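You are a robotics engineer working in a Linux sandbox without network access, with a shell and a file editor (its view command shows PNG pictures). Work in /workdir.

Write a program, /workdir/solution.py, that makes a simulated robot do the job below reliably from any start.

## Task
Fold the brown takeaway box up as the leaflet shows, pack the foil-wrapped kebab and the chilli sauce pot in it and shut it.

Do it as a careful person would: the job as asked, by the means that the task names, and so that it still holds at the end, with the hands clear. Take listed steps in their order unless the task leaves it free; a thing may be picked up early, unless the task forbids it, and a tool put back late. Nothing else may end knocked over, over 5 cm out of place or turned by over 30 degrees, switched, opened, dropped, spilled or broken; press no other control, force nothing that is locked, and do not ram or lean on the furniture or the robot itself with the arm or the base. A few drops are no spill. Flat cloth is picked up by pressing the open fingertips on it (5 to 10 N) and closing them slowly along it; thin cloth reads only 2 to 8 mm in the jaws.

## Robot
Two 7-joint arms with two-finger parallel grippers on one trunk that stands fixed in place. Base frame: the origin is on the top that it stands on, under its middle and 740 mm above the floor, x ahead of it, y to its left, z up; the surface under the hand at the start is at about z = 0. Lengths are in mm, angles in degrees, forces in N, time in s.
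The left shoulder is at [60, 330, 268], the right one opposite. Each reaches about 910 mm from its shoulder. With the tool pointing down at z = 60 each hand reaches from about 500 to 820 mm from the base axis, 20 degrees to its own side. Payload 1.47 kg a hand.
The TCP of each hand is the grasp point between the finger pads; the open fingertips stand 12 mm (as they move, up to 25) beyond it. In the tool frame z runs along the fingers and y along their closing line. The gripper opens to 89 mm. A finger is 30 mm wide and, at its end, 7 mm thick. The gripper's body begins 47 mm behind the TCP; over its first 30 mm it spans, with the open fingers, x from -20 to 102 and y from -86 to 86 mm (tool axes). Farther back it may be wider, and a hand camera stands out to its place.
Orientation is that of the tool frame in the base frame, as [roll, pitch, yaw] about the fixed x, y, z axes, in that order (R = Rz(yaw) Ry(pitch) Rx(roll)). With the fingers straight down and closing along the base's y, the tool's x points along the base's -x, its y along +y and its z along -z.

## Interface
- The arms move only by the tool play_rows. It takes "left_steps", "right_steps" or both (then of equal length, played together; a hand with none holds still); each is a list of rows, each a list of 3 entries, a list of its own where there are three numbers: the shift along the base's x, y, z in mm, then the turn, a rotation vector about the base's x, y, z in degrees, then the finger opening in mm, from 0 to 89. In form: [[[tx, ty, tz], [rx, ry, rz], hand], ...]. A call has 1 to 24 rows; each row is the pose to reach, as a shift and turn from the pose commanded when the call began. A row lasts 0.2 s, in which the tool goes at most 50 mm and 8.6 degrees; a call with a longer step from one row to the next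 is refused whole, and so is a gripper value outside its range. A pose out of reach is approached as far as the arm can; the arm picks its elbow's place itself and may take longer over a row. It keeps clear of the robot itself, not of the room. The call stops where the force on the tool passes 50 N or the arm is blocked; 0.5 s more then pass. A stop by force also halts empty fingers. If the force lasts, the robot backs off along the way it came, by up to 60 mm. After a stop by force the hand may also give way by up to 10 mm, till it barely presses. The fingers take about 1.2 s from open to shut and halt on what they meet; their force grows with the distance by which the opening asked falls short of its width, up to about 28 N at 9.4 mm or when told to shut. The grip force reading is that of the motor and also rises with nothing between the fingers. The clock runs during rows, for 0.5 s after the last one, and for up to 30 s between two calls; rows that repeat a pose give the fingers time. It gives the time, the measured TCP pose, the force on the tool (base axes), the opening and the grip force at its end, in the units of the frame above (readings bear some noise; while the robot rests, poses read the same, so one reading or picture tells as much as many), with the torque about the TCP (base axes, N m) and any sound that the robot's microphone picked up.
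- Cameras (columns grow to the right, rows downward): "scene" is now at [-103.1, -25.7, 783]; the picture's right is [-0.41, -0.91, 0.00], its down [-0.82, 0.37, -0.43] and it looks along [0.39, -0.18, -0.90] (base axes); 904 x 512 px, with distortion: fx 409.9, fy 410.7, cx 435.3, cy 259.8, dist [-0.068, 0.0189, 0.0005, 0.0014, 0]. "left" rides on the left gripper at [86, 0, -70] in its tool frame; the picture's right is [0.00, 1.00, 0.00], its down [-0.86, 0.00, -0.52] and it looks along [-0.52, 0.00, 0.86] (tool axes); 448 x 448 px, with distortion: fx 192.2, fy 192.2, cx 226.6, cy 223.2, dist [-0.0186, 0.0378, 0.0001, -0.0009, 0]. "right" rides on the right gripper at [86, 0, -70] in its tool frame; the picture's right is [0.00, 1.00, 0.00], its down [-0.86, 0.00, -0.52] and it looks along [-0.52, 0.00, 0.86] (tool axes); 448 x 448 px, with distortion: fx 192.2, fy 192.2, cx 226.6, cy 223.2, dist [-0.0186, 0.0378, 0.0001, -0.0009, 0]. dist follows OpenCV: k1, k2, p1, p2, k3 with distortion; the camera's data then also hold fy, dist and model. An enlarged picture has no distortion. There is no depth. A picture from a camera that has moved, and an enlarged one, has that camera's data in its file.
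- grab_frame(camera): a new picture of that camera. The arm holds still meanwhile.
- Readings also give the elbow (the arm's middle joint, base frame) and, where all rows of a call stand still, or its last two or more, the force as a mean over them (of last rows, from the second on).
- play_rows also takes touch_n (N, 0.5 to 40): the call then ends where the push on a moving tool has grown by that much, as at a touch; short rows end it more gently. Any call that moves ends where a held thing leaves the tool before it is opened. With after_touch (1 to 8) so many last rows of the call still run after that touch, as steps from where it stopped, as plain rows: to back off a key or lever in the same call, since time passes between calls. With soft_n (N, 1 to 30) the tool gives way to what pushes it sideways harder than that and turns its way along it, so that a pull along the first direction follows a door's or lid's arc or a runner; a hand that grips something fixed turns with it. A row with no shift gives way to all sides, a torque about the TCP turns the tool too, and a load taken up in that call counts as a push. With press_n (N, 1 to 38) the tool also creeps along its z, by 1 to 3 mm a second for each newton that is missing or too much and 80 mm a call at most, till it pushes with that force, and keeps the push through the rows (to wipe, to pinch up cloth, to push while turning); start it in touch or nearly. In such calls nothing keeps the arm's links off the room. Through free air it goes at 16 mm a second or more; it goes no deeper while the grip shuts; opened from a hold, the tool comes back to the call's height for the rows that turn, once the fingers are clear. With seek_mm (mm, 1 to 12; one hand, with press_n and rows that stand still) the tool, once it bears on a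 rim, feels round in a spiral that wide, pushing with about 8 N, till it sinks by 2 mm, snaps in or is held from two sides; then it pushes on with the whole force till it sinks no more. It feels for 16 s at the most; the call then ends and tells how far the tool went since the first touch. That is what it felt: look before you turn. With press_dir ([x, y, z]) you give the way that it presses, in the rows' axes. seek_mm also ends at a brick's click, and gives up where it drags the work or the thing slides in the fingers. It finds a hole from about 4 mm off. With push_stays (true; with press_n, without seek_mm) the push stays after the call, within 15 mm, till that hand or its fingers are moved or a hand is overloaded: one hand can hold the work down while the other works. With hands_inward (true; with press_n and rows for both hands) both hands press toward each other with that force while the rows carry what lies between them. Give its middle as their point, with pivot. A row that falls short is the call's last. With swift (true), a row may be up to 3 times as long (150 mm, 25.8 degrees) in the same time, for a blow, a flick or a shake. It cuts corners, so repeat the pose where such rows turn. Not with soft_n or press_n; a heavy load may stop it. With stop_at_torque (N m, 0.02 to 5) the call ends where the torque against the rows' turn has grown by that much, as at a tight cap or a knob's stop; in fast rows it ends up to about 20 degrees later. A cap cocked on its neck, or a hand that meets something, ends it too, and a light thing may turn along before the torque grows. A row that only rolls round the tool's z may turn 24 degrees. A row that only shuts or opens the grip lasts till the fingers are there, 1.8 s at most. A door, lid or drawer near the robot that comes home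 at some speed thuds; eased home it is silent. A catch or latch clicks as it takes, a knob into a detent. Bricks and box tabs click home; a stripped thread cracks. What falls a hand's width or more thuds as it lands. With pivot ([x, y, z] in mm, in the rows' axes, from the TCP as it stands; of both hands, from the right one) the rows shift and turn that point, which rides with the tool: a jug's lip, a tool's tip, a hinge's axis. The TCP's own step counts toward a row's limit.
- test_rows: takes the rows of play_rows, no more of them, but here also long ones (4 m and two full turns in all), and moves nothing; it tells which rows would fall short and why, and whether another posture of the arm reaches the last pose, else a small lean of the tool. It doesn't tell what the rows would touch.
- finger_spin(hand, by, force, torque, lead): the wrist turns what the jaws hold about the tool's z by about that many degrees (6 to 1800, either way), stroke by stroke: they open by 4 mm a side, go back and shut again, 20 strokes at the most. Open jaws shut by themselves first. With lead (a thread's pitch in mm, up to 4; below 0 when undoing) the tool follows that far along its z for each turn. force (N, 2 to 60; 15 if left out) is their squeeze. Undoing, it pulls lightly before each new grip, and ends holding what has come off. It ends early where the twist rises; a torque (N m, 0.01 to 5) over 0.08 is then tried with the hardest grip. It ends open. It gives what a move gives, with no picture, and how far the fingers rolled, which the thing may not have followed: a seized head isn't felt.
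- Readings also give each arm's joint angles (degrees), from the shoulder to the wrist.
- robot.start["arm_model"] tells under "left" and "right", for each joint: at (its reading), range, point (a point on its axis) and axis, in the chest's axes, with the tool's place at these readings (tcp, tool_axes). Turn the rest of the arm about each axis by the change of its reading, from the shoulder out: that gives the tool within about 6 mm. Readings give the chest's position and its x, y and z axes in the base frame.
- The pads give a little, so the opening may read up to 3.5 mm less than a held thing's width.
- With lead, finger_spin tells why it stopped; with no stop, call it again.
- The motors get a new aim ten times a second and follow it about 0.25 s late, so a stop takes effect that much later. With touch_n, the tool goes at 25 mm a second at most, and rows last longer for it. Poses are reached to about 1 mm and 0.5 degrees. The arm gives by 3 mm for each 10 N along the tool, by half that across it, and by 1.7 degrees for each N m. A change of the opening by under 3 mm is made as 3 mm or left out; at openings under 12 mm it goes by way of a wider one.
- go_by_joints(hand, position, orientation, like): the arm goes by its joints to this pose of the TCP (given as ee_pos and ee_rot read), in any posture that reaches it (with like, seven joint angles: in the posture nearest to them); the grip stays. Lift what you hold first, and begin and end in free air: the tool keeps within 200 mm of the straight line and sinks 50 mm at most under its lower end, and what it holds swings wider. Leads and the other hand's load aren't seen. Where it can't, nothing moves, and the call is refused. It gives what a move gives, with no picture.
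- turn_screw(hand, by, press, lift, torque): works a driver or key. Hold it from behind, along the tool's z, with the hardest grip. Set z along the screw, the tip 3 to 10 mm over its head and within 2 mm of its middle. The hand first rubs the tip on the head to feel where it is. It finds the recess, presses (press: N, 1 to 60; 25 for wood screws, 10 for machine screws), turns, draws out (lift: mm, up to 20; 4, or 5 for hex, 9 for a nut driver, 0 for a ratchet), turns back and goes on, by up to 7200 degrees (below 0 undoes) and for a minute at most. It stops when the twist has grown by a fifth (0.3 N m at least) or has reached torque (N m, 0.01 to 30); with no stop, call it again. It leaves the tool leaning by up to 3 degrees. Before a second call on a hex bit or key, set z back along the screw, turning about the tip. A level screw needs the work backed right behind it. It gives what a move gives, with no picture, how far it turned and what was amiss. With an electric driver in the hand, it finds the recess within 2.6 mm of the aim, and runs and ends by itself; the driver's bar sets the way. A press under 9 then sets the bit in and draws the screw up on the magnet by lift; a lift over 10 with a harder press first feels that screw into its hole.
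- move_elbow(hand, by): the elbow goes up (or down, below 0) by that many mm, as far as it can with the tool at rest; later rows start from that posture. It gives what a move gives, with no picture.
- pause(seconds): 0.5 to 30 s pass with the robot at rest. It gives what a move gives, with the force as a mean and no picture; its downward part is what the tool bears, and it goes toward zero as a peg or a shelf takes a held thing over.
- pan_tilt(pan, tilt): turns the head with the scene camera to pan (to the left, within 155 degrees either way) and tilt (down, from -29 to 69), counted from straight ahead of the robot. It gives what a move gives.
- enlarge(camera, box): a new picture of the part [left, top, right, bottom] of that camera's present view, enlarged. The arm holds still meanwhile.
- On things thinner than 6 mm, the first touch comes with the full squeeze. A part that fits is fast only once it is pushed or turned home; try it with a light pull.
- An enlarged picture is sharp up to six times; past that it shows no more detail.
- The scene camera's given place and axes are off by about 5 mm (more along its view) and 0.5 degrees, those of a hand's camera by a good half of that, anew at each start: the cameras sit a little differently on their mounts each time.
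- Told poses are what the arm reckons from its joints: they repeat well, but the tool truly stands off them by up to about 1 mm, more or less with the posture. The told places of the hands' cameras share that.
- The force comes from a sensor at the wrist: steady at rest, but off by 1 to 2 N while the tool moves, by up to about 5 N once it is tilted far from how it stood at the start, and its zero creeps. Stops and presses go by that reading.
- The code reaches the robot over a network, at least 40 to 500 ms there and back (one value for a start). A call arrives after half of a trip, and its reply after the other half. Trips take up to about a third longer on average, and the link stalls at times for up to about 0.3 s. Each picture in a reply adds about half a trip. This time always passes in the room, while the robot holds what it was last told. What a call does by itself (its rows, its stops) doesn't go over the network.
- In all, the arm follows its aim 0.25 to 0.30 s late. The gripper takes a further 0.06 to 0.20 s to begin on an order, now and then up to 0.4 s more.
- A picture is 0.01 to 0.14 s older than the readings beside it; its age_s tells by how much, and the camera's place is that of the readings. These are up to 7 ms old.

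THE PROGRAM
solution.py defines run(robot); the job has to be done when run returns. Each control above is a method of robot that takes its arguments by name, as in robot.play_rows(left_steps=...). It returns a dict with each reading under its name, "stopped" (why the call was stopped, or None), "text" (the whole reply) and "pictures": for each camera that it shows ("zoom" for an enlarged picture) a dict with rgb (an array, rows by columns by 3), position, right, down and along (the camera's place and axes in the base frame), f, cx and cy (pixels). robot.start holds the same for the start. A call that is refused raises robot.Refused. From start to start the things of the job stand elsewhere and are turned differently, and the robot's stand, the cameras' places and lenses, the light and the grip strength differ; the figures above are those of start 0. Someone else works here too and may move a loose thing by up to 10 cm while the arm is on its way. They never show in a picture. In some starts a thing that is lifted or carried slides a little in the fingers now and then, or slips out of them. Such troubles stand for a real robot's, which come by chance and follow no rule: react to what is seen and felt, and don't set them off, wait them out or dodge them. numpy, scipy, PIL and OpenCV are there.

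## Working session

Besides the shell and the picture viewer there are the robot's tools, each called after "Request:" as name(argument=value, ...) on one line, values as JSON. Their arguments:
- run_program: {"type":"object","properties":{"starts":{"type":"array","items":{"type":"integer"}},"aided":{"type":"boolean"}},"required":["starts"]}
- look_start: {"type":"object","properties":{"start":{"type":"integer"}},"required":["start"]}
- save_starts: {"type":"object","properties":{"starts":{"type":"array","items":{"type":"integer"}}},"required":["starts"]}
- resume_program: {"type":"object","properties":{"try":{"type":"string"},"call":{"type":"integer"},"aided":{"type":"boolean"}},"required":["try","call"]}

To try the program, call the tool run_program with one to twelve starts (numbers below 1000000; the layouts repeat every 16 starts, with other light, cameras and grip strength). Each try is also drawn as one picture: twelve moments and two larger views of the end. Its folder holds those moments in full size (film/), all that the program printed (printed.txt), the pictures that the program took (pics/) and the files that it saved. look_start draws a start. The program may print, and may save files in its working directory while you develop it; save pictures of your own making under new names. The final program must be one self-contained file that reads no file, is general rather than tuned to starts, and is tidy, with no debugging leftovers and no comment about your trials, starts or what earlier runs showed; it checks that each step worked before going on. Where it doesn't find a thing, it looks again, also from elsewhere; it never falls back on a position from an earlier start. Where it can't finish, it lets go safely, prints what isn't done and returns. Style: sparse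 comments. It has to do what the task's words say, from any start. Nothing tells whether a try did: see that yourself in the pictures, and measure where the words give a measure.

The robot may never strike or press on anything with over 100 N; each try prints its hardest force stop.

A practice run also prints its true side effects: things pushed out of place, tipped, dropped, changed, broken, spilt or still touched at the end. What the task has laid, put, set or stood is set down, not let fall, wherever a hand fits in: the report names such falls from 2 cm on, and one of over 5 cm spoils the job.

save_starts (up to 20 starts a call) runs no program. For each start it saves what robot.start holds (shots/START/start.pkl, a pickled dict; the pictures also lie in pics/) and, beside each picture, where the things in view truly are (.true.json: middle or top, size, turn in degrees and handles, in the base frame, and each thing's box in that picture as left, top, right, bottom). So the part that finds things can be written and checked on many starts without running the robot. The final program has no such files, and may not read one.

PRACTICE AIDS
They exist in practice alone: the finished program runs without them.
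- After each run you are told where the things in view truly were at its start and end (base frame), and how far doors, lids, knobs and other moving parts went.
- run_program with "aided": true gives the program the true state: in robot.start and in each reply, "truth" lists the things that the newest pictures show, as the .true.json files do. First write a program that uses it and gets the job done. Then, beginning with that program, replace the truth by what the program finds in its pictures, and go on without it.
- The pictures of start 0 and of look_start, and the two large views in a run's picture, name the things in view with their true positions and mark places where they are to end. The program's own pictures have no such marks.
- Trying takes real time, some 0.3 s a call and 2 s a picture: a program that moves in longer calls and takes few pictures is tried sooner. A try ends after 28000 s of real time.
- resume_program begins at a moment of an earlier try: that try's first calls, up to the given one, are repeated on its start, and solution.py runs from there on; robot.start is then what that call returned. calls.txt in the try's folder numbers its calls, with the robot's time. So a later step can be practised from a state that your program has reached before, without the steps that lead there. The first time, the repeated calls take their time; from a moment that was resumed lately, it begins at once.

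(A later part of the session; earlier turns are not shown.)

```bash
cd /workdir && sed -n 331,600p job.py; cat main.py; cat dev.py; cat mk.py
```

```text
        self.holds["load"], (start, R, _) = hand, b.pose(hand)
        way = [(start, R), (start + EZ * 40, R), *way]
        try:
            for _, *path, (end, R) in (way, way[::-1]):
                b.move(hand, *path, step=18, turn=6, loaded=True)
                if not b.grips(hand):
                    raise Slipped
                if not b.move(hand, (end + EZ * 10,), step=4, touch_n=4, loaded=True):
                    break
            b.touch(hand, -EZ * 12, 2.5, 1)
            b.move(hand, (None, None, load.loose), (None,), (None,))
            load.at, load.yaw = end * [1, 1, 0], split(R)[1]
        except Slipped:
            print(f"The {load.name} slipped from the fingers.")
        del self.holds["load"]
        b.shift(hand, EZ * max(0, 100 - b.pose(hand)[0][2]))
        self.retire(hand)

    def make_room(self):
        """Moves the kebab if it lies where the blank will sweep."""
        kebab = self.kebab
        for _ in range(4):
            views = [self.eyes.look("scene"), *self.locate(*SIDE)]
            self.spot(views, [self.pot])
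            self.find(views, [kebab])
            self.plan()
            if gaps(self.swept(), kebab.points()).min() > 28:
                return
            spot, axis = self.parking()

            def onward(hand, yaw, lean):
                start, end = kebab.at + EZ * 52, spot + EZ * 52
                return [[(skirt(start, end), leaning(yaw, lean)), (end, R), (spot + EZ * 24, R), (spot + EZ * kebab.z, R)]
                        for R in (leaning(axis, lean), leaning(axis + 180, lean))]

            self.bring(kebab, onward)
        raise Failed("the kebab is still in the way")

    def parking(self):
        """The nearest bare place, with the kebab's direction there, that the blank never sweeps and a hand can reach."""
        kebab, points = self.kebab, self.plans[0].points
        table = np.max([plan.pale | plan.card for plan in self.plans], axis=0)
        room = np.minimum(gaps(self.swept(), points).min(0), np.linalg.norm(points[:, :, None] - self.pots(), axis=3).min(2) - 40)
        options = []
        for yaw in range(0, 180, 30):
            fits = (mean_over(table, patch(yaw, -76, 76, -26, 26)) > 0.97) & (mean_over(room < 44, patch(yaw, -52, 52, -2, 2)) < 0.005)
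            options += [(np.linalg.norm(at - kebab.at) + abs(wrap(2 * (yaw - kebab.yaw))) / 20, at, yaw)
                        for at in points[::4, ::4][fits[::4, ::4]] if at[0] > 200 and at[1] * kebab.at[1] > 0]
        for _, at, yaw in sorted(options, key=lambda option: option[0]):
            arm = self.b.arms["left" if at[1] > 0 else "right"]
            if min(trouble(arm, (at + EZ * kebab.z, leaning(camera, 0), kebab.wide), ROBOT) for camera in (yaw, yaw + 180)) < 5:
                return at, yaw
        raise Failed("there is no room on the table")

    def pin_base(self):
        """Holds the blank down, well clear of the other arm. Gives the place along the box at which it does."""
        b, f, hand, s = self.b, self.box, self.far, SIDE[self.near]
        options = [(-s * shift, f.tool(180 + s * turn, -3), shift / 15 + turn / 4) for shift in (0, 30, 60, 90) for turn in (0, 10, 20)]
        for y, R, _ in sorted(options, key=lambda o: o[2] + trouble(b.arms[hand], (f.at(-28, o[0], 130), o[1], 85), ROBOT)):
            if b.line_up(hand, (f.at(-28, y, 160), R, 85), (f.at(-28, y, 0),)):
                hold(b, hand, f.at(-28, y, 0), 18)
                self.holds["base"] = hand
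                return y
        raise Failed("the blank is out of reach")

    def raise_front(self):
        self.make_room()
        b, f, near, s = self.b, self.box, self.near, SIDE[self.near]
        pinned = self.pin_base()
        y = s * 25 if pinned == 0 else -s * max(25, abs(pinned) - 25)
        b.swing(near, f.at(147, y, 130), f.tool(0, -1), 0)
        self.locate(near)
        if not self.box.near(f, 8, 3):
            raise Failed("the blank was moved")
        self.folds["front"] = 20
        scoop_front(b, self.box, near, lift_front(b, self.box, near, y))
        self.holds, self.folds["front"] = {"front": near}, 70
        release(b, self.far, f.at(-28, pinned - s * 30, 70), f.at(75, -s * 170, 95))

    def carry(self, frames):
        """Slides the box through these poses by its front wall."""
        b, hand = self.b, self.holds["front"]
        tip, R, _ = b.pose(hand)
        local, tool = self.box.local(tip), self.box.R.T @ R
        try:
            b.move(hand, *[(f.at(*local), f.R @ tool) for f in frames], step=15, turn=5, loaded=True)
        finally:
            tip, R, _ = b.pose(hand)
            self.box = Frame(*(tip - R @ tool.T @ local)[:2], bearing(R @ tool[0]))
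        self.locate(OTHER[hand])

    def turn_blank(self):
        b, hand, goal = self.b, self.near, self.turn[-1]
        self.locate(self.far)
        if not self.holds:
            hinge = np.array([HALF_X, SIDE[hand] * 35, 0])
            tip, R, opening = wall_pad(self.box, SIDE[hand], hinge, 80, 22, 20, 55)
            b.swing(hand, tip + EZ * 100, R, opening)
            scoop_front(b, self.box, hand, hinge)
            self.holds["front"] = hand
            self.locate(self.far)
        start = self.box
        self.carry(self.turn[np.argmin([abs(wrap(f.heading - start.heading)) + np.linalg.norm(f.origin - start.origin)
                                        for f in self.turn]):])
        if not self.box.near(goal, 20, 5):
            raise Failed("the blank did not follow the hand")
        if cos(goal.heading - start.heading) < -0.5 and self.box.near(goal, 10, 1):
            # A half turn shows the offset that the cameras share twice over.
            spread = np.eye(2) - (goal.R @ start.R.T)[:2, :2]
            self.eyes.bias[:2] += np.linalg.solve(spread, (self.box.origin - goal.origin)[:2])

    def pin_flap(self):
        if "flap" not in self.holds:
            self.locate(self.far)
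            hold_flap(self.b, self.box, self.far)
            self.holds["flap"] = self.far

    def fold_front(self):
        self.pin_flap()
        crease_front(self.b, self.box, self.near)
        self.holds, self.folds["front"] = {"flap": self.far}, 85

    def fold_back(self):
        self.pin_flap()
        if self.folds.get("back", 0) < 60:
            raise_back(self.b, self.box, self.near)
            self.folds["back"] = 45
            crease_back(self.b, self.box, self.near)
            self.folds["back"] = 82
            rest(self.b, self.near)
        self.confirm(self.locate(self.near), "the back wall did not stay up", {"back": 0}, {"back": 45})

    def place(self, hand, site):
        """Takes the box to a site by its front wall, and keeps hold of it."""
        b, other = self.b, OTHER[hand]
        if not self.holds:
            self.locate(*SIDE)
        if self.holds.get("front") != hand:
            take_front(b, self.box, hand)
            if "front" in self.holds:
                drop_front(b, self.box, other)
            if "flap" in self.holds:
                release(b, other, self.box.at(-10, self.box.side(other) * 215, 110))
            self.holds, self.folds["front"] = {"front": hand}, 90
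        elif self.box.near(site, 6, 2.5):
            return
        rest(b, other)
        for _ in range(3):
            self.carry([site])
            if self.box.near(site, 6, 2.5):
                return
        raise Failed("the box did not follow the hand")

    def fold_ears(self, hand):
        self.place(OTHER[hand], self.sites[hand])
        ears = [(name, self.box.side(hand)) for name in ("front ear", "back ear")]
        bend_ears(self.b, self.box, hand)
        self.folds.update(dict.fromkeys(ears, 90))
        rest(self.b, hand)
        self.confirm(self.locate(hand), "an ear did not stay folded", *[{ear: angle} for ear in ears for angle in (-12, 40)])

    def lock_side(self, hand):
        b, t = self.b, self.box.side(hand)
        locked, sprung = {("side", t): 90, ("inner", t): 90, "back": 90}, {("side", t): 41, ("inner", t): 50}
        self.place(OTHER[hand], self.sites[hand])
        if self.folds.get(("side", t)) != 90:
            right_back(b, self.box, hand)
            self.folds.update(sprung)
            b.clicks = 0
            if not roll_side(b, self.box, hand):
                raise Failed("the inner wall did not roll over")
            for x in (10, 35, -10):
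                press_side(b, self.box, hand, x, 10)
                if b.clicks > 1:
                    break
            self.folds.update(locked)
            b.move(hand, (self.box.at(20, t * 200, 150),))
            rest(b, hand)
        self.confirm(self.locate(hand), "the side wall sprang back", sprung)

    def settle(self):
        """Leaves the box where it is packed and shut, with both hands free. Gives views of it."""
        if not self.holds:
            views = self.locate(*SIDE)
            if self.box.near(self.home, 25, 8):
                return views
        hand = self.holds.get("front", self.near)
        self.place(hand, self.home)
        drop_front(self.b, self.box, hand)
        self.holds = {}
        rest(self.b, hand)
        return self.locate(*SIDE)

    def pack(self, load):
        def onward(hand, yaw, lean):
            f, low = self.box, load.z + 40
            t, (x, y, _) = f.side(hand), f.local(load.at)
            last = 0 if load is self.pot else -t * 90
            R, middle = (leaning(f.heading + camera, lean) for camera in (last, last * 2 / 3 - t * 30))
            if abs(x) < HALF_X and abs(y) < HALF_Y:
                way = [(f.at(x, y, 97), leaning(yaw, lean))]
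            elif t * y > 150:
                gate, turned = f.at(-10, t * 265, low), leaning(f.heading - t * 80, lean)
                way = [(skirt(load.at + EZ * low, gate), leaning(yaw, lean)), (gate, turned),
                       (f.at(0, t * 225, 100), turned), (f.at(30, t * 130, 100), middle)]
            else:
                way = [(f.at(130, np.sign(y) * 140, z), R) for z in (low, 100)]
            return [way + [(f.at(load.x, 0, 97), R), (f.at(load.x, 0, load.z + CARD), R)]]

        for _ in range(5):
            if self.in_box(self.settle()[0], load) and load.lies_well(self.box):
                return
            self.bring(load, onward)
        raise Failed(f"the {load.name} does not lie in the box as it should")

    def fold_wing(self, hand):
        b, wing = self.b, ("wing", self.box.side(hand))
        if not self.holds:
            self.settle()
        take_tuck(b, self.box, OTHER[hand])
        if self.holds:
            drop_tuck(b, self.box, hand)
        self.holds = {"tuck": OTHER[hand]}
        bend_wing(b, self.box, hand)
        self.folds[wing] = 93
        rest(b, hand)
        self.confirm(self.locate(hand), "the wing did not stay folded", {wing: 0}, {wing: 50})

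    def pin_rim(self):
        if "tuck" in self.holds:
            hand = self.holds.pop("tuck")
            drop_tuck(self.b, self.box, hand)
            rest(self.b, hand)
        if "rim" not in self.holds:
            self.settle()
            pin_box(self.b, self.box, self.near)
            self.holds["rim"] = self.near
            self.locate(self.far)

    def fold_tuck(self):
        b, hand = self.b, self.far
        self.pin_rim()
        if not self.folds.get("tuck"):
            take_tuck(b, self.box, hand, -90)
            crease_tuck(b, self.box, hand)
            self.folds.update(lid=-8, tuck=52)
            drop_tuck(b, self.box, hand)
            rest(b, hand)
        self.confirm(self.locate(hand), "the tuck flap did not stay folded", {"tuck": 0})

    def shut(self):
        b, near = self.b, self.near
        self.pin_rim()
        self.folds.update(lid=50, tuck=43)
        height = shut_lid(b, self.box, self.far)
        rest(b, self.far)
        release(b, self.holds.pop("rim"), self.box.at(5, self.box.side(near) * 170, 130))
        self.folds.update(lid=90, tuck=90)
        self.confirm(self.locate(*SIDE), "the lid sprang open", {"lid": 50, "tuck": 43}, {"lid": 70, "tuck": 60})
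        if not 53 < height < 63:
            raise Failed("the lid did not go right down")

    def complete(self, name, stage):
        for _ in range(3):
            try:
                stage()
                return True
            except Failed as problem:
                print(f"While {name}: {problem}.")
                self.let_go()
        return False


def run(robot):
    job = Job(robot)
    stages = job.stages()
    while stages and job.complete(*stages[0]):
        del stages[0]
    if stages:
        print("Not done: " + ", ".join(name for name, _ in stages) + ".")

import pickle, traceback, base64, zlib
PIV={'front wall':(63.5,0),'back wall':(-63.5,0),'left outer wall':(0,-101),'right outer wall':(0,101)}
LINES=[]
def LOG(*a): LINES.append(' '.join(map(str,a)))
def SAY(*a): LOG(*a); print(*a)
_Hands=Hands
class Hands(_Hands):
    def __init__(s,robot):
        super().__init__(robot); s.truth={}; s.fresh=set(); s.note(robot.start); s.n=FIRST; s.elbow=0; s.log=LINES
    def note(s,r):
        if r.get('truth'):
            new={t['name'].replace('brown takeaway box ','').replace('brown takeaway box','box'):t for t in r['truth']}
            s.truth.update(new); s.fresh=set(new)
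    def call(s,name,**k):
        if s.n>=STOP: raise SystemError('stop')
        s.n+=1; r=super().call(name,**k); s.note(r)
        x=[l for l in r['text'].split('\n') if name not in('grab_frame','enlarge') and 'every row' not in l and l and not l.startswith(('left_','right_','left joints','right joints','chest','head pan','time_s')) and 'as was asked' not in l]
        if x: (LOG if all('click' in l or 'held thing left' in l for l in x) else SAY)('   [%d]'%s.n,' | '.join(x).replace('; the commanded pose is now the measured one','')[:220])
        s.elbow=max(s.elbow,s.arms['left'].forward(np.array(s.last['left_joint angles']))[2][2][1]-330)
        if s.truth:
            import sys; fr=sys._getframe(1); names=[]
            while fr and len(names)<8: names.append(fr.f_code.co_name); fr=fr.f_back
            names=[n for n in names if n not in('play','move','call','shift')]
            f=s.true_box()
            s.log.append('%d %s t%.0f box %.1f %.1f %.1f | %s | %s'%(s.n,'<'.join(names[:2]),s.last['time_s'],*f.origin[:2],f.heading,s.ang(),' | '.join('%s %s f%s w%.1f m%s q%s'%(h[0],np.round(f.local(s.tip(h))).astype(int).tolist(),np.round(s.force(h)@f.R,1).tolist(),s.width(h),np.round(s.last[h+'_wrist_torque'],2).tolist(),np.round(s.last[h+'_joint angles']).astype(int).tolist()) for h in SIDE))+' | '+' '.join('%s%s y%s t%s'%(n[0],t['centre'],t['yaw'],t['tilt']) for n,t in s.truth.items() if n.startswith(('foil','chilli'))))
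        return r
    def true_box(s):
        t=s.truth['box']; a=t['yaw']-90; c=np.array(t['centre'][:2],float)
        L=[(0,0)]; W=[c]
        for n,p in PIV.items():
            if n in s.fresh: L.append(p); W.append(s.truth[n]['pivot'][:2])
        if 'box' not in s.fresh and len(L)>1: L=L[1:]; W=W[1:]
        L=np.array(L,float); W=np.array(W,float)
        if len(L)>=2:
            l=L-L.mean(0); w=W-W.mean(0); a2=np.degrees(np.arctan2((l[:,0]*w[:,1]-l[:,1]*w[:,0]).sum(),(l*w).sum()))
            a+=np.clip((a2-a+180)%360-180,-.5,.5) if 'box' in s.fresh else (a2-a+180)%360-180
        c=(W-L@rot(EZ,a)[:2,:2].T).mean(0)
        return Frame(*c,a)
    def ang(s):
        return ' '.join('%s=%.0f'%(n.replace('left ','L').replace('right ','R').replace(' wall','').replace(' ',''),t['now'])+'?'*(n not in s.fresh) for n,t in sorted(s.truth.items()) if 'now' in t and abs(t['now'])>3)
SHOTS=[]
_Eyes=Eyes
class Eyes(_Eyes):
    def view(s,camera,shot):
        v=super().view(camera,shot); b=s.b; j=s.job
        if b.truth and DUMP:
            f=b.true_box(); sh=dict(v.shot); sh['rgb']=cv2.imencode('.png',shot['rgb'])[1]
            SHOTS.append(dict(n=b.n,stage=j.stage,camera=camera,shot=sh,mount=v.mount,links=v.links,cast=s.casts[camera],folds=dict(j.folds),guess=(*j.box.origin[:2],j.box.heading),box=(*f.origin[:2],f.heading),truth=dict(b.truth),hands={h:b.pose(h) for h in SIDE},holds=dict(j.holds)))
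        return v
def err(f,g): return '%.1f %.1f %.1f'%(*g.local(f.origin)[:2],wrap(f.heading-g.heading))
_fit=fit; _likeness=likeness; LAST={}
def fit(*a,**k):
    r=_fit(*a,**k); LAST.setdefault('share',[]).append(round(float(r[1]),2)); return r
def likeness(*a):
    r=_likeness(*a); LOG('  likeness',np.round(r[1:]-r[0]).tolist()); return r
_shut=shut_lid
def shut_lid(*a):
    h=_shut(*a); LOG('  height %.1f'%h); return h
class Dev(Job):
    def __init__(s,robot):
        super().__init__(robot); s.eyes.job=s; s.stage=0
    def locate(s,*a,**k):
        before=s.box; LAST.clear()
        try: r=super().locate(*a,**k)
        finally:
            if s.b.truth:
                g=s.b.true_box(); bad=not s.box.near(g,4,1.5) or len(LAST['share'])>1
                (SAY if bad else LOG)(' #%d loc'%s.b.n,''.join(x[0] for x in a),err(before,g),'>',err(s.box,g),LAST['share'])
            else: LOG(' #%d loc'%s.b.n,err(s.box,before),LAST['share'])
        if CHEAT and not s.box.near(g,2.5,1): s.box=Frame(*g.origin[:2],before.heading+wrap(g.heading-before.heading))
        return r
    def note(s,l,missing,tag):
        t=s.b.truth.get('foil-wrapped kebab' if l is s.kebab else l.name)
        if t:
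            bad=not missing and np.linalg.norm(l.at[:2]-t['centre'][:2])>10
            (SAY if bad else LOG)(' #%d'%s.b.n,tag,l.name[:6],'missing' if missing else '%s %s'%(np.round(l.at[:2]-t['centre'][:2],1),round(wrap(2*(l.yaw-t['yaw']))/2) if l is s.kebab else ''))
        else: LOG(' #%d'%s.b.n,tag,l.name[:6],'missing' if missing else '%s %.0f'%(np.round(l.at[:2],1),l.yaw))
    def spot(s,views,loads):
        r=super().spot(views,loads)
        for l in loads: s.note(l,l in r,'spot')
        return r
    def in_box(s,view,l):
        r=super().in_box(view,l)
        if r: s.note(l,False,'inbox %s'%np.round(s.box.local(l.at)[:2]))
        return r
    def state(s):
        d={k:v for k,v in s.__dict__.items() if k not in('b','eyes','plans','kebab','pot','box','turn','sites','home')}
        F=lambda f:(*map(float,f.origin[:2]),float(f.heading))
        if hasattr(s,'turn'): d['_frames']=([F(f) for f in s.turn],{h:F(f) for h,f in s.sites.items()},F(s.home))
        d['_box']=F(s.box); d['_loads']=[dict(l.__dict__) for l in (s.kebab,s.pot)]; d['_eyes']=(s.eyes.mounts,s.eyes.casts,s.eyes.bias); d['_b']=(s.b.opening,s.b.aim,s.b.n,s.b.truth)
        return pickle.dumps(d)
    def restore(s,data):
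        d=pickle.loads(data); s.box=Frame(*d.pop('_box'))
        if '_frames' in d:
            a,b,c=d.pop('_frames'); s.turn=[Frame(*x) for x in a]; s.sites={h:Frame(*x) for h,x in b.items()}; s.home=Frame(*c)
        for l,x in zip((s.kebab,s.pot),d.pop('_loads')): l.at,l.yaw=x['at'],x['yaw']
        s.eyes.mounts,s.eyes.casts,s.eyes.bias=(*d.pop('_eyes'),np.zeros(3))[:3]; s.b.opening,s.b.aim,s.b.n,truth=d.pop('_b'); s.b.truth={**truth,**s.b.truth} if s.b.truth else {}
        s.__dict__.update(d); s.eyes.look('scene')
        for t in(-1,1):
            if ('ears',t) in s.folds: s.folds['front ear',t]=s.folds['back ear',t]=s.folds.pop(('ears',t)); s.folds['inner',t]=s.folds.get(('side',t),0)
def run(robot):
    j=Dev(robot); b=j.b; states={}
    if STATE: j.restore(zlib.decompress(base64.b64decode(STATE)))
    try:
        for i,(name,fn) in enumerate(j.stages()):
            if not BEGIN<=i<END: continue
            j.stage=i; states[i]=(b.n,j.state()); b.elbow=0
            for attempt in range(TRIES):
                try: fn(); break
                except Failed as e:
                    SAY('!! %d #%d'%(i,b.n),e,'@',traceback.extract_tb(e.__traceback__)[-1].name,b.ang() if b.truth else '')
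                    if TRIES>1: j.let_go()
            else: SAY('GAVE UP'); break
            (SAY if VERB else LOG)('== %d #%d t%.0f elbow %.0f'%(i,b.n,b.last['time_s'],b.elbow),b.ang() if b.truth else '',np.round(j.eyes.bias,1) if i==2 else '')
        else: states[END]=(b.n,j.state()); SAY('DONE #%d t%.0f'%(b.n,b.last['time_s']))
    except Exception:
        SAY(''.join(traceback.format_exc().splitlines(True)[-12:]))
    pickle.dump(states,open('states.pkl','wb')); open('log.txt','w').write('\n'.join(b.log))
    if SHOTS: pickle.dump(SHOTS,open('shots.pkl','wb'))
#!/usr/bin/env python3
# mk.py [run=044_start1 begin=5] [end=7] [cheat=1] [dump=1] [verb=1] | final
import sys,pickle,base64,zlib,py_compile
a=dict(x.split('=') for x in sys.argv[1:] if '=' in x); R=lambda n:open('/workdir/'+n).read()
src=R('core.py')+R('vision.py')+R('steps.py')+R('job.py')
if 'chunk' in a: src=src.replace('min(24, 170 // turn)','min(%s, 170 // turn)'%a['chunk'])
if 'final' in sys.argv: src+=R('main.py')
else:
    state='';first=0
    if 'run' in a:
        first,st=pickle.load(open('/workdir/runs/%s/states.pkl'%a['run'],'rb'))[int(a.get('state',a['begin']))]; state=base64.b64encode(zlib.compress(st)).decode(); print('resume at call',first)
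    src+='\nSTOP=%s;TRIES=%s'%(a.get('stop',99999),a.get('tries',3))
    src+='\nBEGIN=%s;END=%s;CHEAT=%s;DUMP=%s;VERB=%s;FIRST=%d;STATE=%r\n'%(a.get('begin',0),a.get('end',99),a.get('cheat',0),a.get('dump',1),a.get('verb',0),first,state)+R('dev.py')
if 'exp' in a:
    src+='\ndef run(robot):\n    j=Dev(robot); b=j.b; o=dict(b.opening),dict(b.aim); j.restore(zlib.decompress(base64.b64decode(STATE))); b.opening,b.aim=o; b.n=%s; j.box=f=b.true_box()\n    b.opening.update({h:0 for h in SIDE if b.width(h)<7})\n    def P(*a): print(*a,b.ang(),*["%%s %%s f%%s w%%.1f"%%(h[0],np.round(f.local(b.tip(h)),1).tolist(),np.round(b.force(h)@f.R,1).tolist(),b.width(h)) for h in WATCH])\n    try:\n'%a.get('at',0)+''.join('        '+l for l in R(a['exp']).splitlines(True))+"\n    except Exception: print(traceback.format_exc()[-600:])\n    open('log.txt','w').write('\\n'.join(b.log))\n    if SHOTS: pickle.dump(SHOTS,open('shots.pkl','wb'))\nWATCH=%r\n"%[h for h in ('left','right') if h[0] in a.get('watch','lr')]
open('/workdir/solution.py','w').write(src); py_compile.compile('/workdir/solution.py',doraise=True)
```

```bash
cd /workdir && ./mk.py && nproc
```

```text
2
```

Request:
run_program(starts=[7,13,14,0], aided=true)

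```text
start 7: the program ran to its end; ended at 519 s after 224 calls; force stops 0; side effects: none; picture: runs/056_start7/film.png
truly, at the start (base frame, mm): brown takeaway box middle [222.0, 207.0, 1.0], turned 99.0 degrees; foil-wrapped kebab middle [171.0, -240.0, 15.0], turned -18.0 degrees; brown takeaway box inside top [218.0, 206.0, 2.0], turned 99.0 degrees; chilli sauce pot middle [156.0, 563.0, 14.0], turned -7.0 degrees; pickle pot middle [85.0, 490.0, 14.0], turned 90.0 degrees; brown takeaway box left front ear middle [332.0, 96.0, 1.0], turned to -0.0 degrees (shut 90.0, open 0.0); brown takeaway box left wall top middle [247.0, 46.0, 1.0], turned to 0.0 degrees (shut 90.0, open 0.0); brown takeaway box left inner wall middle [252.0, 14.0, 1.0], turned to 0.0 degrees (shut 90.0, open 0.0); brown takeaway box front wall middle [314.0, 221.0, 1.0], turned to 0.0 degrees (shut 90.0, open 0.0); brown takeaway box left outer wall middle [242.0, 78.0, 1.0], turned to 0.0 degrees (shut 90.0, open 0.0); garlic sauce pot middle [285.0, 490.0, 14.0], turned 90.0 degrees; brown takeaway box right inner wall middle [192.0, 400.0, 1.0], turned to 0.0 degrees (shut 90.0, open 0.0); brown takeaway box right wall top middle [197.0, 368.0, 1.0], turned to 0.0 degrees (shut 90.0, open 0.0); brown takeaway box left back ear middle [150.0, 68.0, 1.0], turned to 0.0 degrees (shut 90.0, open 0.0); brown takeaway box right back ear middle [111.0, 318.0, 1.0], turned to 0.0 degrees (shut 90.0, open 0.0); brown takeaway box right outer wall middle [202.0, 336.0, 1.0], turned to 0.0 degrees (shut 90.0, open 0.0)
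truly, at the end (base frame, mm): brown takeaway box middle [357.0, -30.0, 1.0], turned -125.0 degrees; foil-wrapped kebab middle [171.0, -240.0, 15.0], turned -18.0 degrees; brown takeaway box inside top [360.0, -32.0, 2.0], turned -125.0 degrees; chilli sauce pot middle [156.0, 563.0, 14.0], turned -7.0 degrees; brown takeaway box right lid wing middle [346.0, -162.0, 126.0], turned to 0.1 degrees (shut 90.0, open 0.0); brown takeaway box tuck flap middle [412.0, -68.0, 213.0], turned to 0.7 degrees (shut 90.0, open 0.0); brown takeaway box lid middle [412.0, -68.0, 123.0], turned to 1.9 degrees (shut 90.0, open 0.0); garlic sauce pot middle [285.0, 490.0, 14.0], turned 90.0 degrees; brown takeaway box right back ear middle [331.0, -132.0, 31.0], turned to 90.0 degrees (shut 90.0, open 0.0); brown takeaway box right inner wall middle [245.0, -190.0, 1.0], turned to 0.1 degrees (shut 90.0, open 0.0); brown takeaway box right wall top middle [264.0, -164.0, 1.0], turned to -0.1 degrees (shut 90.0, open 0.0); brown takeaway box left inner wall middle [426.0, 68.0, 65.0], turned to 43.9 degrees (shut 90.0, open 0.0); brown takeaway box left wall top middle [439.0, 88.0, 45.0], turned to 54.8 degrees (shut 90.0, open 0.0); brown takeaway box right outer wall middle [282.0, -137.0, 1.0], turned to 0.0 degrees (shut 90.0, open 0.0); brown takeaway box left lid wing middle [477.0, 27.0, 126.0], turned to 1.1 degrees (shut 90.0, open 0.0); brown takeaway box right front ear middle [272.0, -91.0, 29.0], turned to 89.7 degrees (shut 90.0, open 0.0)
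truly, parts that move: brown takeaway box left front ear turns from 90 (shut) to 0 (open) degrees: -0 at the start, -23.9 to 152.3 on the way, 90.6 at the end; brown takeaway box left wall top turns from 90 (shut) to 0 (open) degrees: 0 at the start, 0 to 103.4 on the way, 54.8 at the end; brown takeaway box left inner wall turns from 90 (shut) to 0 (open) degrees: 0 at the start, 0 to 79.3 on the way, 43.9 at the end; brown takeaway box front wall turns from 90 (shut) to 0 (open) degrees: 0 at the start, 0 to 150.6 on the way, 90.6 at the end; brown takeaway box left outer wall turns from 90 (shut) to 0 (open) degrees: 0 at the start, 0 to 90.4 on the way, 44 at the end; brown takeaway box right inner wall turns from 90 (shut) to 0 (open) degrees: 0 at the start, 0 to 0.5 on the way, 0.1 at the end; brown takeaway box right wall top turns from 90 (shut) to 0 (open) degrees: 0 at the start, -0.2 to 0.3 on the way, -0.1 at the end; brown takeaway box left back ear turns from 90 (shut) to 0 (open) degrees: 0 at the start, -27.6 to 153 on the way, 91.4 at the end
 #179 loc l -0.3 0.7 -0.0 > -0.1 -38.0 -0.2 [0.54, 0.8, 0.56, 0.78, 0.57]
!! 8 #184 the fingers missed the front wall @ pinch back=88 front=90 Lbackear=95 Lfrontear=95 Linner=56 Louter=33 Lwalltop=68 lid=3? Rbackear=90 Rfrontear=90
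 #200 loc lr 9.8 -35.0 3.7 > -1.0 -34.7 -0.3 [0.63, 0.72, 0.63, 0.78, 0.64]
!! 8 #206 the fingers missed the front wall @ pinch back=88 front=92 Lbackear=93 Lfrontear=92 Linner=56 Louter=37 Lwalltop=66 Rbackear=90 Rfrontear=90
 #216 loc lr 7.4 -34.7 7.8 > -1.2 -34.1 -0.0 [0.65, 0.7, 0.68]
!! 8 #221 the fingers missed the front wall @ pinch back=88 front=92 Lbackear=92 Lfrontear=91 Linner=55 Louter=36 Lwalltop=67 Rbackear=90 Rfrontear=90
GAVE UP

start 13: the program ran to its end; ended at 677 s after 346 calls; force stops 0; side effects: none; picture: runs/056_start13/film.png
truly, at the start (base frame, mm): brown takeaway box middle [159.0, 113.0, 1.0], turned 81.0 degrees; foil-wrapped kebab middle [184.0, -204.0, 15.0], turned 149.0 degrees; brown takeaway box inside top [155.0, 114.0, 2.0], turned 81.0 degrees; chilli sauce pot middle [178.0, 561.0, 14.0], turned -80.0 degrees; brown takeaway box front wall middle [251.0, 99.0, 1.0], turned to 0.0 degrees (shut 90.0, open 0.0); brown takeaway box left front ear middle [230.0, -26.0, 1.0], turned to -0.0 degrees (shut 90.0, open 0.0); pickle pot middle [35.0, 440.0, 14.0], turned 90.0 degrees; brown takeaway box right front ear middle [270.0, 224.0, 1.0], turned to -0.0 degrees (shut 90.0, open 0.0); garlic sauce pot middle [235.0, 440.0, 14.0], turned 90.0 degrees; brown takeaway box left outer wall middle [138.0, -16.0, 1.0], turned to 0.0 degrees (shut 90.0, open 0.0); brown takeaway box left wall top middle [133.0, -48.0, 1.0], turned to 0.0 degrees (shut 90.0, open 0.0); brown takeaway box right outer wall middle [179.0, 243.0, 1.0], turned to 0.0 degrees (shut 90.0, open 0.0); brown takeaway box left inner wall middle [128.0, -79.0, 1.0], turned to 0.0 degrees (shut 90.0, open 0.0); brown takeaway box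 right wall top middle [185.0, 275.0, 1.0], turned to 0.0 degrees (shut 90.0, open 0.0)
truly, at the end (base frame, mm): brown takeaway box middle [159.0, 113.0, 1.0], turned 81.0 degrees; foil-wrapped kebab middle [300.0, -389.0, 15.0], turned -90.0 degrees; brown takeaway box inside top [155.0, 114.0, 2.0], turned 81.0 degrees; chilli sauce pot middle [178.0, 561.0, 14.0], turned -80.0 degrees; garlic sauce pot middle [235.0, 440.0, 14.0], turned 90.0 degrees; brown takeaway box right front ear middle [270.0, 224.0, 1.0], turned to -0.0 degrees (shut 90.0, open 0.0); brown takeaway box right inner wall middle [190.0, 306.0, 1.0], turned to 0.0 degrees (shut 90.0, open 0.0); brown takeaway box right wall top middle [185.0, 275.0, 1.0], turned to 0.0 degrees (shut 90.0, open 0.0); brown takeaway box right outer wall middle [179.0, 243.0, 1.0], turned to 0.0 degrees (shut 90.0, open 0.0); brown takeaway box front wall middle [251.0, 99.0, 1.0], turned to 0.0 degrees (shut 90.0, open 0.0); brown takeaway box right back ear middle [88.0, 253.0, 1.0], turned to 0.0 degrees (shut 90.0, open 0.0)
truly, parts that move: brown takeaway box front wall turns from 90 (shut) to 0 (open) degrees: 0 at the start, 0 to 0 on the way, 0 at the end; brown takeaway box left front ear turns from 90 (shut) to 0 (open) degrees: -0 at the start, -0 to -0 on the way, -0 at the end; brown takeaway box right front ear turns from 90 (shut) to 0 (open) degrees: -0 at the start, -0 to -0 on the way, -0 at the end; brown takeaway box left outer wall turns from 90 (shut) to 0 (open) degrees: 0 at the start, 0 to 0 on the way, 0 at the end; brown takeaway box left wall top turns from 90 (shut) to 0 (open) degrees: 0 at the start, 0 to 0 on the way, 0 at the end; brown takeaway box right outer wall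 turns from 90 (shut) to 0 (open) degrees: 0 at the start, 0 to 0 on the way, 0 at the end; brown takeaway box left inner wall turns from 90 (shut) to 0 (open) degrees: 0 at the start, 0 to 0 on the way, 0 at the end; brown takeaway box right wall top turns from 90 (shut) to 0 (open) degrees: 0 at the start, 0 to 0 on the way, 0 at the end
 #48 spot kebab [-50.  776.5] -30
 #67 spot kebab [-50.  776.5] -30
 #85 spot kebab [-50.  776.5] -30
 #103 spot kebab [-50.  776.5] -30
 #121 spot kebab [-50.  776.5] -30
 #139 spot kebab [-50.  776.5] -30
!! 1 #140 the kebab could not be picked up @ pick 
 #152 spot kebab [-50.  776.5] -30
 #170 spot kebab [-47.5 779. ] -26
 #188 spot kebab [-50.  776.5] -30
 #206 spot kebab [-47.5 779. ] -26
 #224 spot kebab [-50.  776.5] -30
 #242 spot kebab [-50.  776.5] -30
!! 1 #243 the kebab could not be picked up @ pick 
 #255 spot kebab [-50.  776.5] -30
 #273 spot kebab [-47.5 779. ] -26
 #291 spot kebab [-50.  776.5] -30
 #309 spot kebab [-50.  776.5] -30
 #327 spot kebab [-50.  776.5] -30
 #345 spot kebab [-50.  776.5] -30
!! 1 #346 the kebab could not be picked up @ pick 
GAVE UP

start 14: the program ran to its end; ended at 800 s after 325 calls; force stops 1, the hardest at 50 N; side effects: none; picture: runs/056_start14/film.png
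truly, at the start (base frame, mm): brown takeaway box middle [227.0, 124.0, 1.0], turned 63.0 degrees; foil-wrapped kebab middle [92.0, -166.0, 15.0], turned -64.0 degrees; brown takeaway box inside top [223.0, 126.0, 2.0], turned 63.0 degrees; chilli sauce pot middle [281.0, 561.0, 14.0], turned -18.0 degrees; brown takeaway box front wall middle [310.0, 82.0, 1.0], turned to 0.0 degrees (shut 90.0, open 0.0); brown takeaway box right front ear middle [366.0, 196.0, 1.0], turned to -0.0 degrees (shut 90.0, open 0.0); pickle pot middle [85.0, 490.0, 14.0], turned 90.0 degrees; brown takeaway box left front ear middle [252.0, -30.0, 1.0], turned to -0.0 degrees (shut 90.0, open 0.0); brown takeaway box right outer wall middle [286.0, 241.0, 1.0], turned to 0.0 degrees (shut 90.0, open 0.0); brown takeaway box right wall top middle [300.0, 270.0, 1.0], turned to 0.0 degrees (shut 90.0, open 0.0); brown takeaway box right inner wall middle [314.0, 299.0, 1.0], turned to 0.0 degrees (shut 90.0, open 0.0); brown takeaway box left outer wall middle [168.0, 7.0, 1.0], turned to 0.0 degrees (shut 90.0, open 0.0); garlic sauce pot middle [285.0, 490.0, 14.0], turned 90.0 degrees; brown takeaway box left wall top middle [153.0, -22.0, 1.0], turned to 0.0 degrees (shut 90.0, open 0.0); brown takeaway box back wall middle [143.0, 166.0, 1.0], turned to -0.0 degrees (shut 90.0, open 0.0); brown takeaway box right back ear middle [202.0, 279.0, 1.0], turned to 0.0 degrees (shut 90.0, open 0.0)
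truly, at the end (base frame, mm): brown takeaway box middle [348.0, -35.0, 1.0], turned -127.0 degrees; foil-wrapped kebab middle [311.0, -320.0, 15.0], turned -30.0 degrees; brown takeaway box inside top [351.0, -38.0, 2.0], turned -127.0 degrees; chilli sauce pot middle [281.0, 561.0, 14.0], turned -18.0 degrees; brown takeaway box right lid wing middle [335.0, -169.0, 126.0], turned to 0.1 degrees (shut 90.0, open 0.0); brown takeaway box tuck flap middle [406.0, -78.0, 213.0], turned to 0.7 degrees (shut 90.0, open 0.0); brown takeaway box lid middle [403.0, -76.0, 123.0], turned to 0.2 degrees (shut 90.0, open 0.0); garlic sauce pot middle [285.0, 490.0, 14.0], turned 90.0 degrees; brown takeaway box right back ear middle [319.0, -136.0, 31.0], turned to 90.9 degrees (shut 90.0, open 0.0); brown takeaway box right inner wall middle [232.0, -192.0, 1.0], turned to 0.1 degrees (shut 90.0, open 0.0); brown takeaway box right wall top middle [251.0, -166.0, 1.0], turned to -0.1 degrees (shut 90.0, open 0.0); brown takeaway box left inner wall middle [419.0, 61.0, 63.0], turned to 48.0 degrees (shut 90.0, open 0.0); brown takeaway box left wall top middle [434.0, 81.0, 44.0], turned to 55.3 degrees (shut 90.0, open 0.0); brown takeaway box right outer wall middle [270.0, -140.0, 1.0], turned to 0.0 degrees (shut 90.0, open 0.0); brown takeaway box right front ear middle [261.0, -94.0, 29.0], turned to 89.3 degrees (shut 90.0, open 0.0); brown takeaway box left lid wing middle [472.0, 17.0, 126.0], turned to 1.2 degrees (shut 90.0, open 0.0)
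truly, parts that move: brown takeaway box front wall turns from 90 (shut) to 0 (open) degrees: 0 at the start, 0 to 149.7 on the way, 90.1 at the end; brown takeaway box right front ear turns from 90 (shut) to 0 (open) degrees: -0 at the start, -21.5 to 150.6 on the way, 89.3 at the end; brown takeaway box left front ear turns from 90 (shut) to 0 (open) degrees: -0 at the start, -21.5 to 151.3 on the way, 89.9 at the end; brown takeaway box right outer wall turns from 90 (shut) to 0 (open) degrees: 0 at the start, -1.5 to 0.3 on the way, 0 at the end; brown takeaway box right wall top turns from 90 (shut) to 0 (open) degrees: 0 at the start, -0.2 to 0.6 on the way, -0.1 at the end; brown takeaway box right inner wall turns from 90 (shut) to 0 (open) degrees: 0 at the start, 0 to 0.9 on the way, 0.1 at the end; brown takeaway box left outer wall turns from 90 (shut) to 0 (open) degrees: 0 at the start, 0 to 90.4 on the way, 43 at the end; brown takeaway box left wall top turns from 90 (shut) to 0 (open) degrees: 0 at the start, 0 to 103.5 on the way, 55.3 at the end
hardest at 50 N
   [262] stops so far: 1, the hardest at 50 N
   [263] stops so far: 1, the hardest at 50 N
   [264] stops so far: 1, the hardest at 50 N
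   [265] stops so far: 1, the hardest at 50 N
   [266] stops so far: 1, the hardest at 50 N
   [267] stops so far: 1, the hardest at 50 N
   [268] stops so far: 1, the hardest at 50 N
   [269] stops so far: 1, the hardest at 50 N
   [270] stops so far: 1, the hardest at 50 N
   [271] stops so far: 1, the hardest at 50 N
   [272] stops so far: 1, the hardest at 50 N
 #280 loc l 1.3 0.1 -0.1 > -0.0 -38.5 -0.4 [0.68, 0.85, 0.59, 0.79, 0.59]
   [281] stops so far: 1, the hardest at 50 N
   [282] stops so far: 1, the hardest at 50 N
   [283] stops so far: 1, the hardest at 50 N
   [284] stops so far: 1, the hardest at 50 N
   [285] stops so far: 1, the hardest at 50 N
!! 8 #285 the fingers missed the front wall @ pinch back=89 front=90 Lbackear=92 Lfrontear=91 Linner=58 Louter=37 Lwalltop=64 Rbackear=91 Rfrontear=89
   [286] stops so far: 1, the hardest at 50 N
   [287] stops so far: 1, the hardest at 50 N
   [288] stops so far: 1, the hardest at 50 N
   [289] stops so far: 1, the hardest at 50 N
   [290] stops so far: 1, the hardest at 50 N
 #301 loc lr 8.5 -37.2 3.2 > -1.4 -36.1 -0.3 [0.62, 0.75, 0.59, 0.73, 0.63]
   [302] stops so far: 1, the hardest at 50 N
   [303] stops so far: 1, the hardest at 50 N
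   [304] stops so far: 1, the hardest at 50 N
   [305] stops so far: 1, the hardest at 50 N | stopped in row 1 (left hand): the held thing left the tool
   [306] stops so far: 1, the hardest at 50 N
   [307] stops so far: 1, the hardest at 50 N
!! 8 #307 the fingers missed the front wall @ pinch back=88 front=90 Lbackear=92 Lfrontear=91 Linner=59 Louter=38 Lwalltop=63 Rbackear=91 Rfrontear=89
   [308] stops so far: 1, the hardest at 50 N
   [309] stops so far: 1, the hardest at 50 N
   [310] stops so far: 1, the hardest at 50 N
 #317 loc lr 5.2 -39.4 8.5 > -0.6 -34.5 -0.3 [0.65, 0.72, 0.67]
   [318] stops so far: 1, the hardest at 50 N
   [319] stops so far: 1, the hardest at 50 N
   [320] stops so far: 1, the hardest at 50 N
   [321] stops so far: 1, the hardest at 50 N
   [322] stops so far: 1, the hardest at 50 N
!! 8 #322 the fingers missed the front wall @ pinch back=88 front=92 Lbackear=92 Lfrontear=90 Linner=59 Louter=38 Lwalltop=63 Rbackear=91 Rfrontear=89
   [323] stops so far: 1, the hardest at 50 N
   [324] stops so far: 1, the hardest at 50 N
   [325] stops so far: 1, the hardest at 50 N
GAVE UP

start 0: the program ran to its end; ended at 897 s after 380 calls; force stops 1, the hardest at 50 N; side effects: none; picture: runs/056_start0/film.png
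truly, at the start (base frame, mm): brown takeaway box middle [226.0, -112.0, 1.0], turned 112.0 degrees; foil-wrapped kebab middle [216.0, -458.0, 15.0], turned -158.0 degrees; brown takeaway box inside top [222.0, -114.0, 2.0], turned 112.0 degrees; chilli sauce pot middle [33.0, 112.0, 14.0], turned 53.0 degrees; brown takeaway box front wall middle [313.0, -78.0, 1.0], turned to 0.0 degrees (shut 90.0, open 0.0); brown takeaway box left front ear middle [358.0, -196.0, 1.0], turned to -0.0 degrees (shut 90.0, open 0.0); brown takeaway box right front ear middle [265.0, 39.0, 1.0], turned to -0.0 degrees (shut 90.0, open 0.0); tea strainer middle [15.0, -965.0, 22.0], turned 90.0 degrees; brown takeaway box left outer wall middle [274.0, -234.0, 1.0], turned to 0.0 degrees (shut 90.0, open 0.0); brown takeaway box right outer wall middle [178.0, 10.0, 1.0], turned to 0.0 degrees (shut 90.0, open 0.0); brown takeaway box left wall top middle [286.0, -264.0, 1.0], turned to 0.0 degrees (shut 90.0, open 0.0); brown takeaway box right wall top middle [166.0, 40.0, 1.0], turned to 0.0 degrees (shut 90.0, open 0.0); brown takeaway box left inner wall middle [298.0, -294.0, 1.0], turned to 0.0 degrees (shut 90.0, open 0.0); garlic sauce pot middle [285.0, 190.0, 14.0], turned 90.0 degrees; brown takeaway box back wall middle [139.0, -147.0, 1.0], turned to -0.0 degrees (shut 90.0, open 0.0); brown takeaway box right inner wall middle [155.0, 69.0, 1.0], turned to 0.0 degrees (shut 90.0, open 0.0)
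truly, at the end (base frame, mm): brown takeaway box middle [293.0, -26.0, 1.0], turned -88.0 degrees; garlic sauce pot middle [285.0, 190.0, 14.0], turned 90.0 degrees; brown takeaway box right wall top middle [296.0, -124.0, 61.0], turned to 88.1 degrees (shut 90.0, open 0.0); brown takeaway box right outer wall middle [296.0, -127.0, 31.0], turned to 89.6 degrees (shut 90.0, open 0.0); brown takeaway box right lid wing middle [295.0, -117.0, 36.0], turned to 94.0 degrees (shut 90.0, open 0.0); brown takeaway box right inner wall middle [296.0, -121.0, 32.0], turned to 91.2 degrees (shut 90.0, open 0.0); brown takeaway box left wall top middle [290.0, 73.0, 61.0], turned to 88.8 degrees (shut 90.0, open 0.0); brown takeaway box right front ear middle [261.0, -125.0, 30.0], turned to 89.6 degrees (shut 90.0, open 0.0); brown takeaway box left outer wall middle [290.0, 75.0, 31.0], turned to 89.6 degrees (shut 90.0, open 0.0); brown takeaway box left inner wall middle [290.0, 70.0, 32.0], turned to 90.5 degrees (shut 90.0, open 0.0); brown takeaway box left lid wing middle [289.0, 66.0, 36.0], turned to 92.9 degrees (shut 90.0, open 0.0); brown takeaway box left front ear middle [255.0, 72.0, 30.0], turned to 89.6 degrees (shut 90.0, open 0.0); brown takeaway box lid middle [293.0, -26.0, 59.0], turned to 90.9 degrees (shut 90.0, open 0.0); brown takeaway box back wall middle [356.0, -24.0, 31.0], turned to 91.0 degrees (shut 90.0, open 0.0); pickle pot middle [85.0, 190.0, 14.0], turned 90.0 degrees
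truly, parts that move: brown takeaway box front wall turns from 90 (shut) to 0 (open) degrees: 0 at the start, 0 to 149 on the way, 89.4 at the end; brown takeaway box left front ear turns from 90 (shut) to 0 (open) degrees: -0 at the start, -19.4 to 153.6 on the way, 89.6 at the end; brown takeaway box right front ear turns from 90 (shut) to 0 (open) degrees: -0 at the start, -19.4 to 153.3 on the way, 89.6 at the end; brown takeaway box left outer wall turns from 90 (shut) to 0 (open) degrees: 0 at the start, -0.8 to 90.4 on the way, 89.6 at the end; brown takeaway box right outer wall turns from 90 (shut) to 0 (open) degrees: 0 at the start, 0 to 90.4 on the way, 89.6 at the end; brown takeaway box left wall top turns from 90 (shut) to 0 (open) degrees: 0 at the start, -0.2 to 102.9 on the way, 88.8 at the end; brown takeaway box right wall top turns from 90 (shut) to 0 (open) degrees: 0 at the start, 0 to 103.3 on the way, 88.1 at the end; brown takeaway box left inner wall turns from 90 (shut) to 0 (open) degrees: 0 at the start, 0 to 96.1 on the way, 90.5 at the end
 so far: 1, the hardest at 50 N
   [315] stops so far: 1, the hardest at 50 N
   [316] stops so far: 1, the hardest at 50 N
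   [317] stops so far: 1, the hardest at 50 N
   [318] stops so far: 1, the hardest at 50 N
   [319] stops so far: 1, the hardest at 50 N
   [322] stops so far: 1, the hardest at 50 N
   [323] stops so far: 1, the hardest at 50 N
   [324] stops so far: 1, the hardest at 50 N
   [325] stops so far: 1, the hardest at 50 N
   [326] stops so far: 1, the hardest at 50 N
   [327] stops so far: 1, the hardest at 50 N
   [328] stops so far: 1, the hardest at 50 N
   [329] stops so far: 1, the hardest at 50 N
   [330] stops so far: 1, the hardest at 50 N
   [331] stops so far: 1, the hardest at 50 N
   [332] stops so far: 1, the hardest at 50 N
   [333] stops so far: 1, the hardest at 50 N
   [334] stops so far: 1, the hardest at 50 N
   [335] stops so far: 1, the hardest at 50 N
   [338] stops so far: 1, the hardest at 50 N
   [339] stops so far: 1, the hardest at 50 N
   [340] stops so far: 1, the hardest at 50 N
   [344] stops so far: 1, the hardest at 50 N
   [345] stops so far: 1, the hardest at 50 N
   [346] stops so far: 1, the hardest at 50 N
   [347] stops so far: 1, the hardest at 50 N
   [350] stops so far: 1, the hardest at 50 N
   [351] stops so far: 1, the hardest at 50 N
   [352] stops so far: 1, the hardest at 50 N
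   [353] stops so far: 1, the hardest at 50 N
   [354] stops so far: 1, the hardest at 50 N
   [355] stops so far: 1, the hardest at 50 N
   [356] stops so far: 1, the hardest at 50 N
   [357] stops so far: 1, the hardest at 50 N
   [358] stops so far: 1, the hardest at 50 N
   [359] stops so far: 1, the hardest at 50 N
   [362] stops so far: 1, the hardest at 50 N
   [363] stops so far: 1, the hardest at 50 N
   [364] stops so far: 1, the hardest at 50 N
   [365] stops so far: 1, the hardest at 50 N
   [366] stops so far: 1, the hardest at 50 N
   [367] stops so far: 1, the hardest at 50 N
   [368] stops so far: 1, the hardest at 50 N
   [369] stops so far: 1, the hardest at 50 N | stopped in row 3 (left hand): the held thing left the tool
   [370] stops so far: 1, the hardest at 50 N
   [371] stops so far: 1, the hardest at 50 N
   [372] stops so far: 1, the hardest at 50 N
   [373] stops so far: 1, the hardest at 50 N
   [374] stops so far: 1, the hardest at 50 N
   [375] stops so far: 1, the hardest at 50 N
   [376] stops so far: 1, the hardest at 50 N
   [377] stops so far: 1, the hardest at 50 N
DONE #380 t896
```

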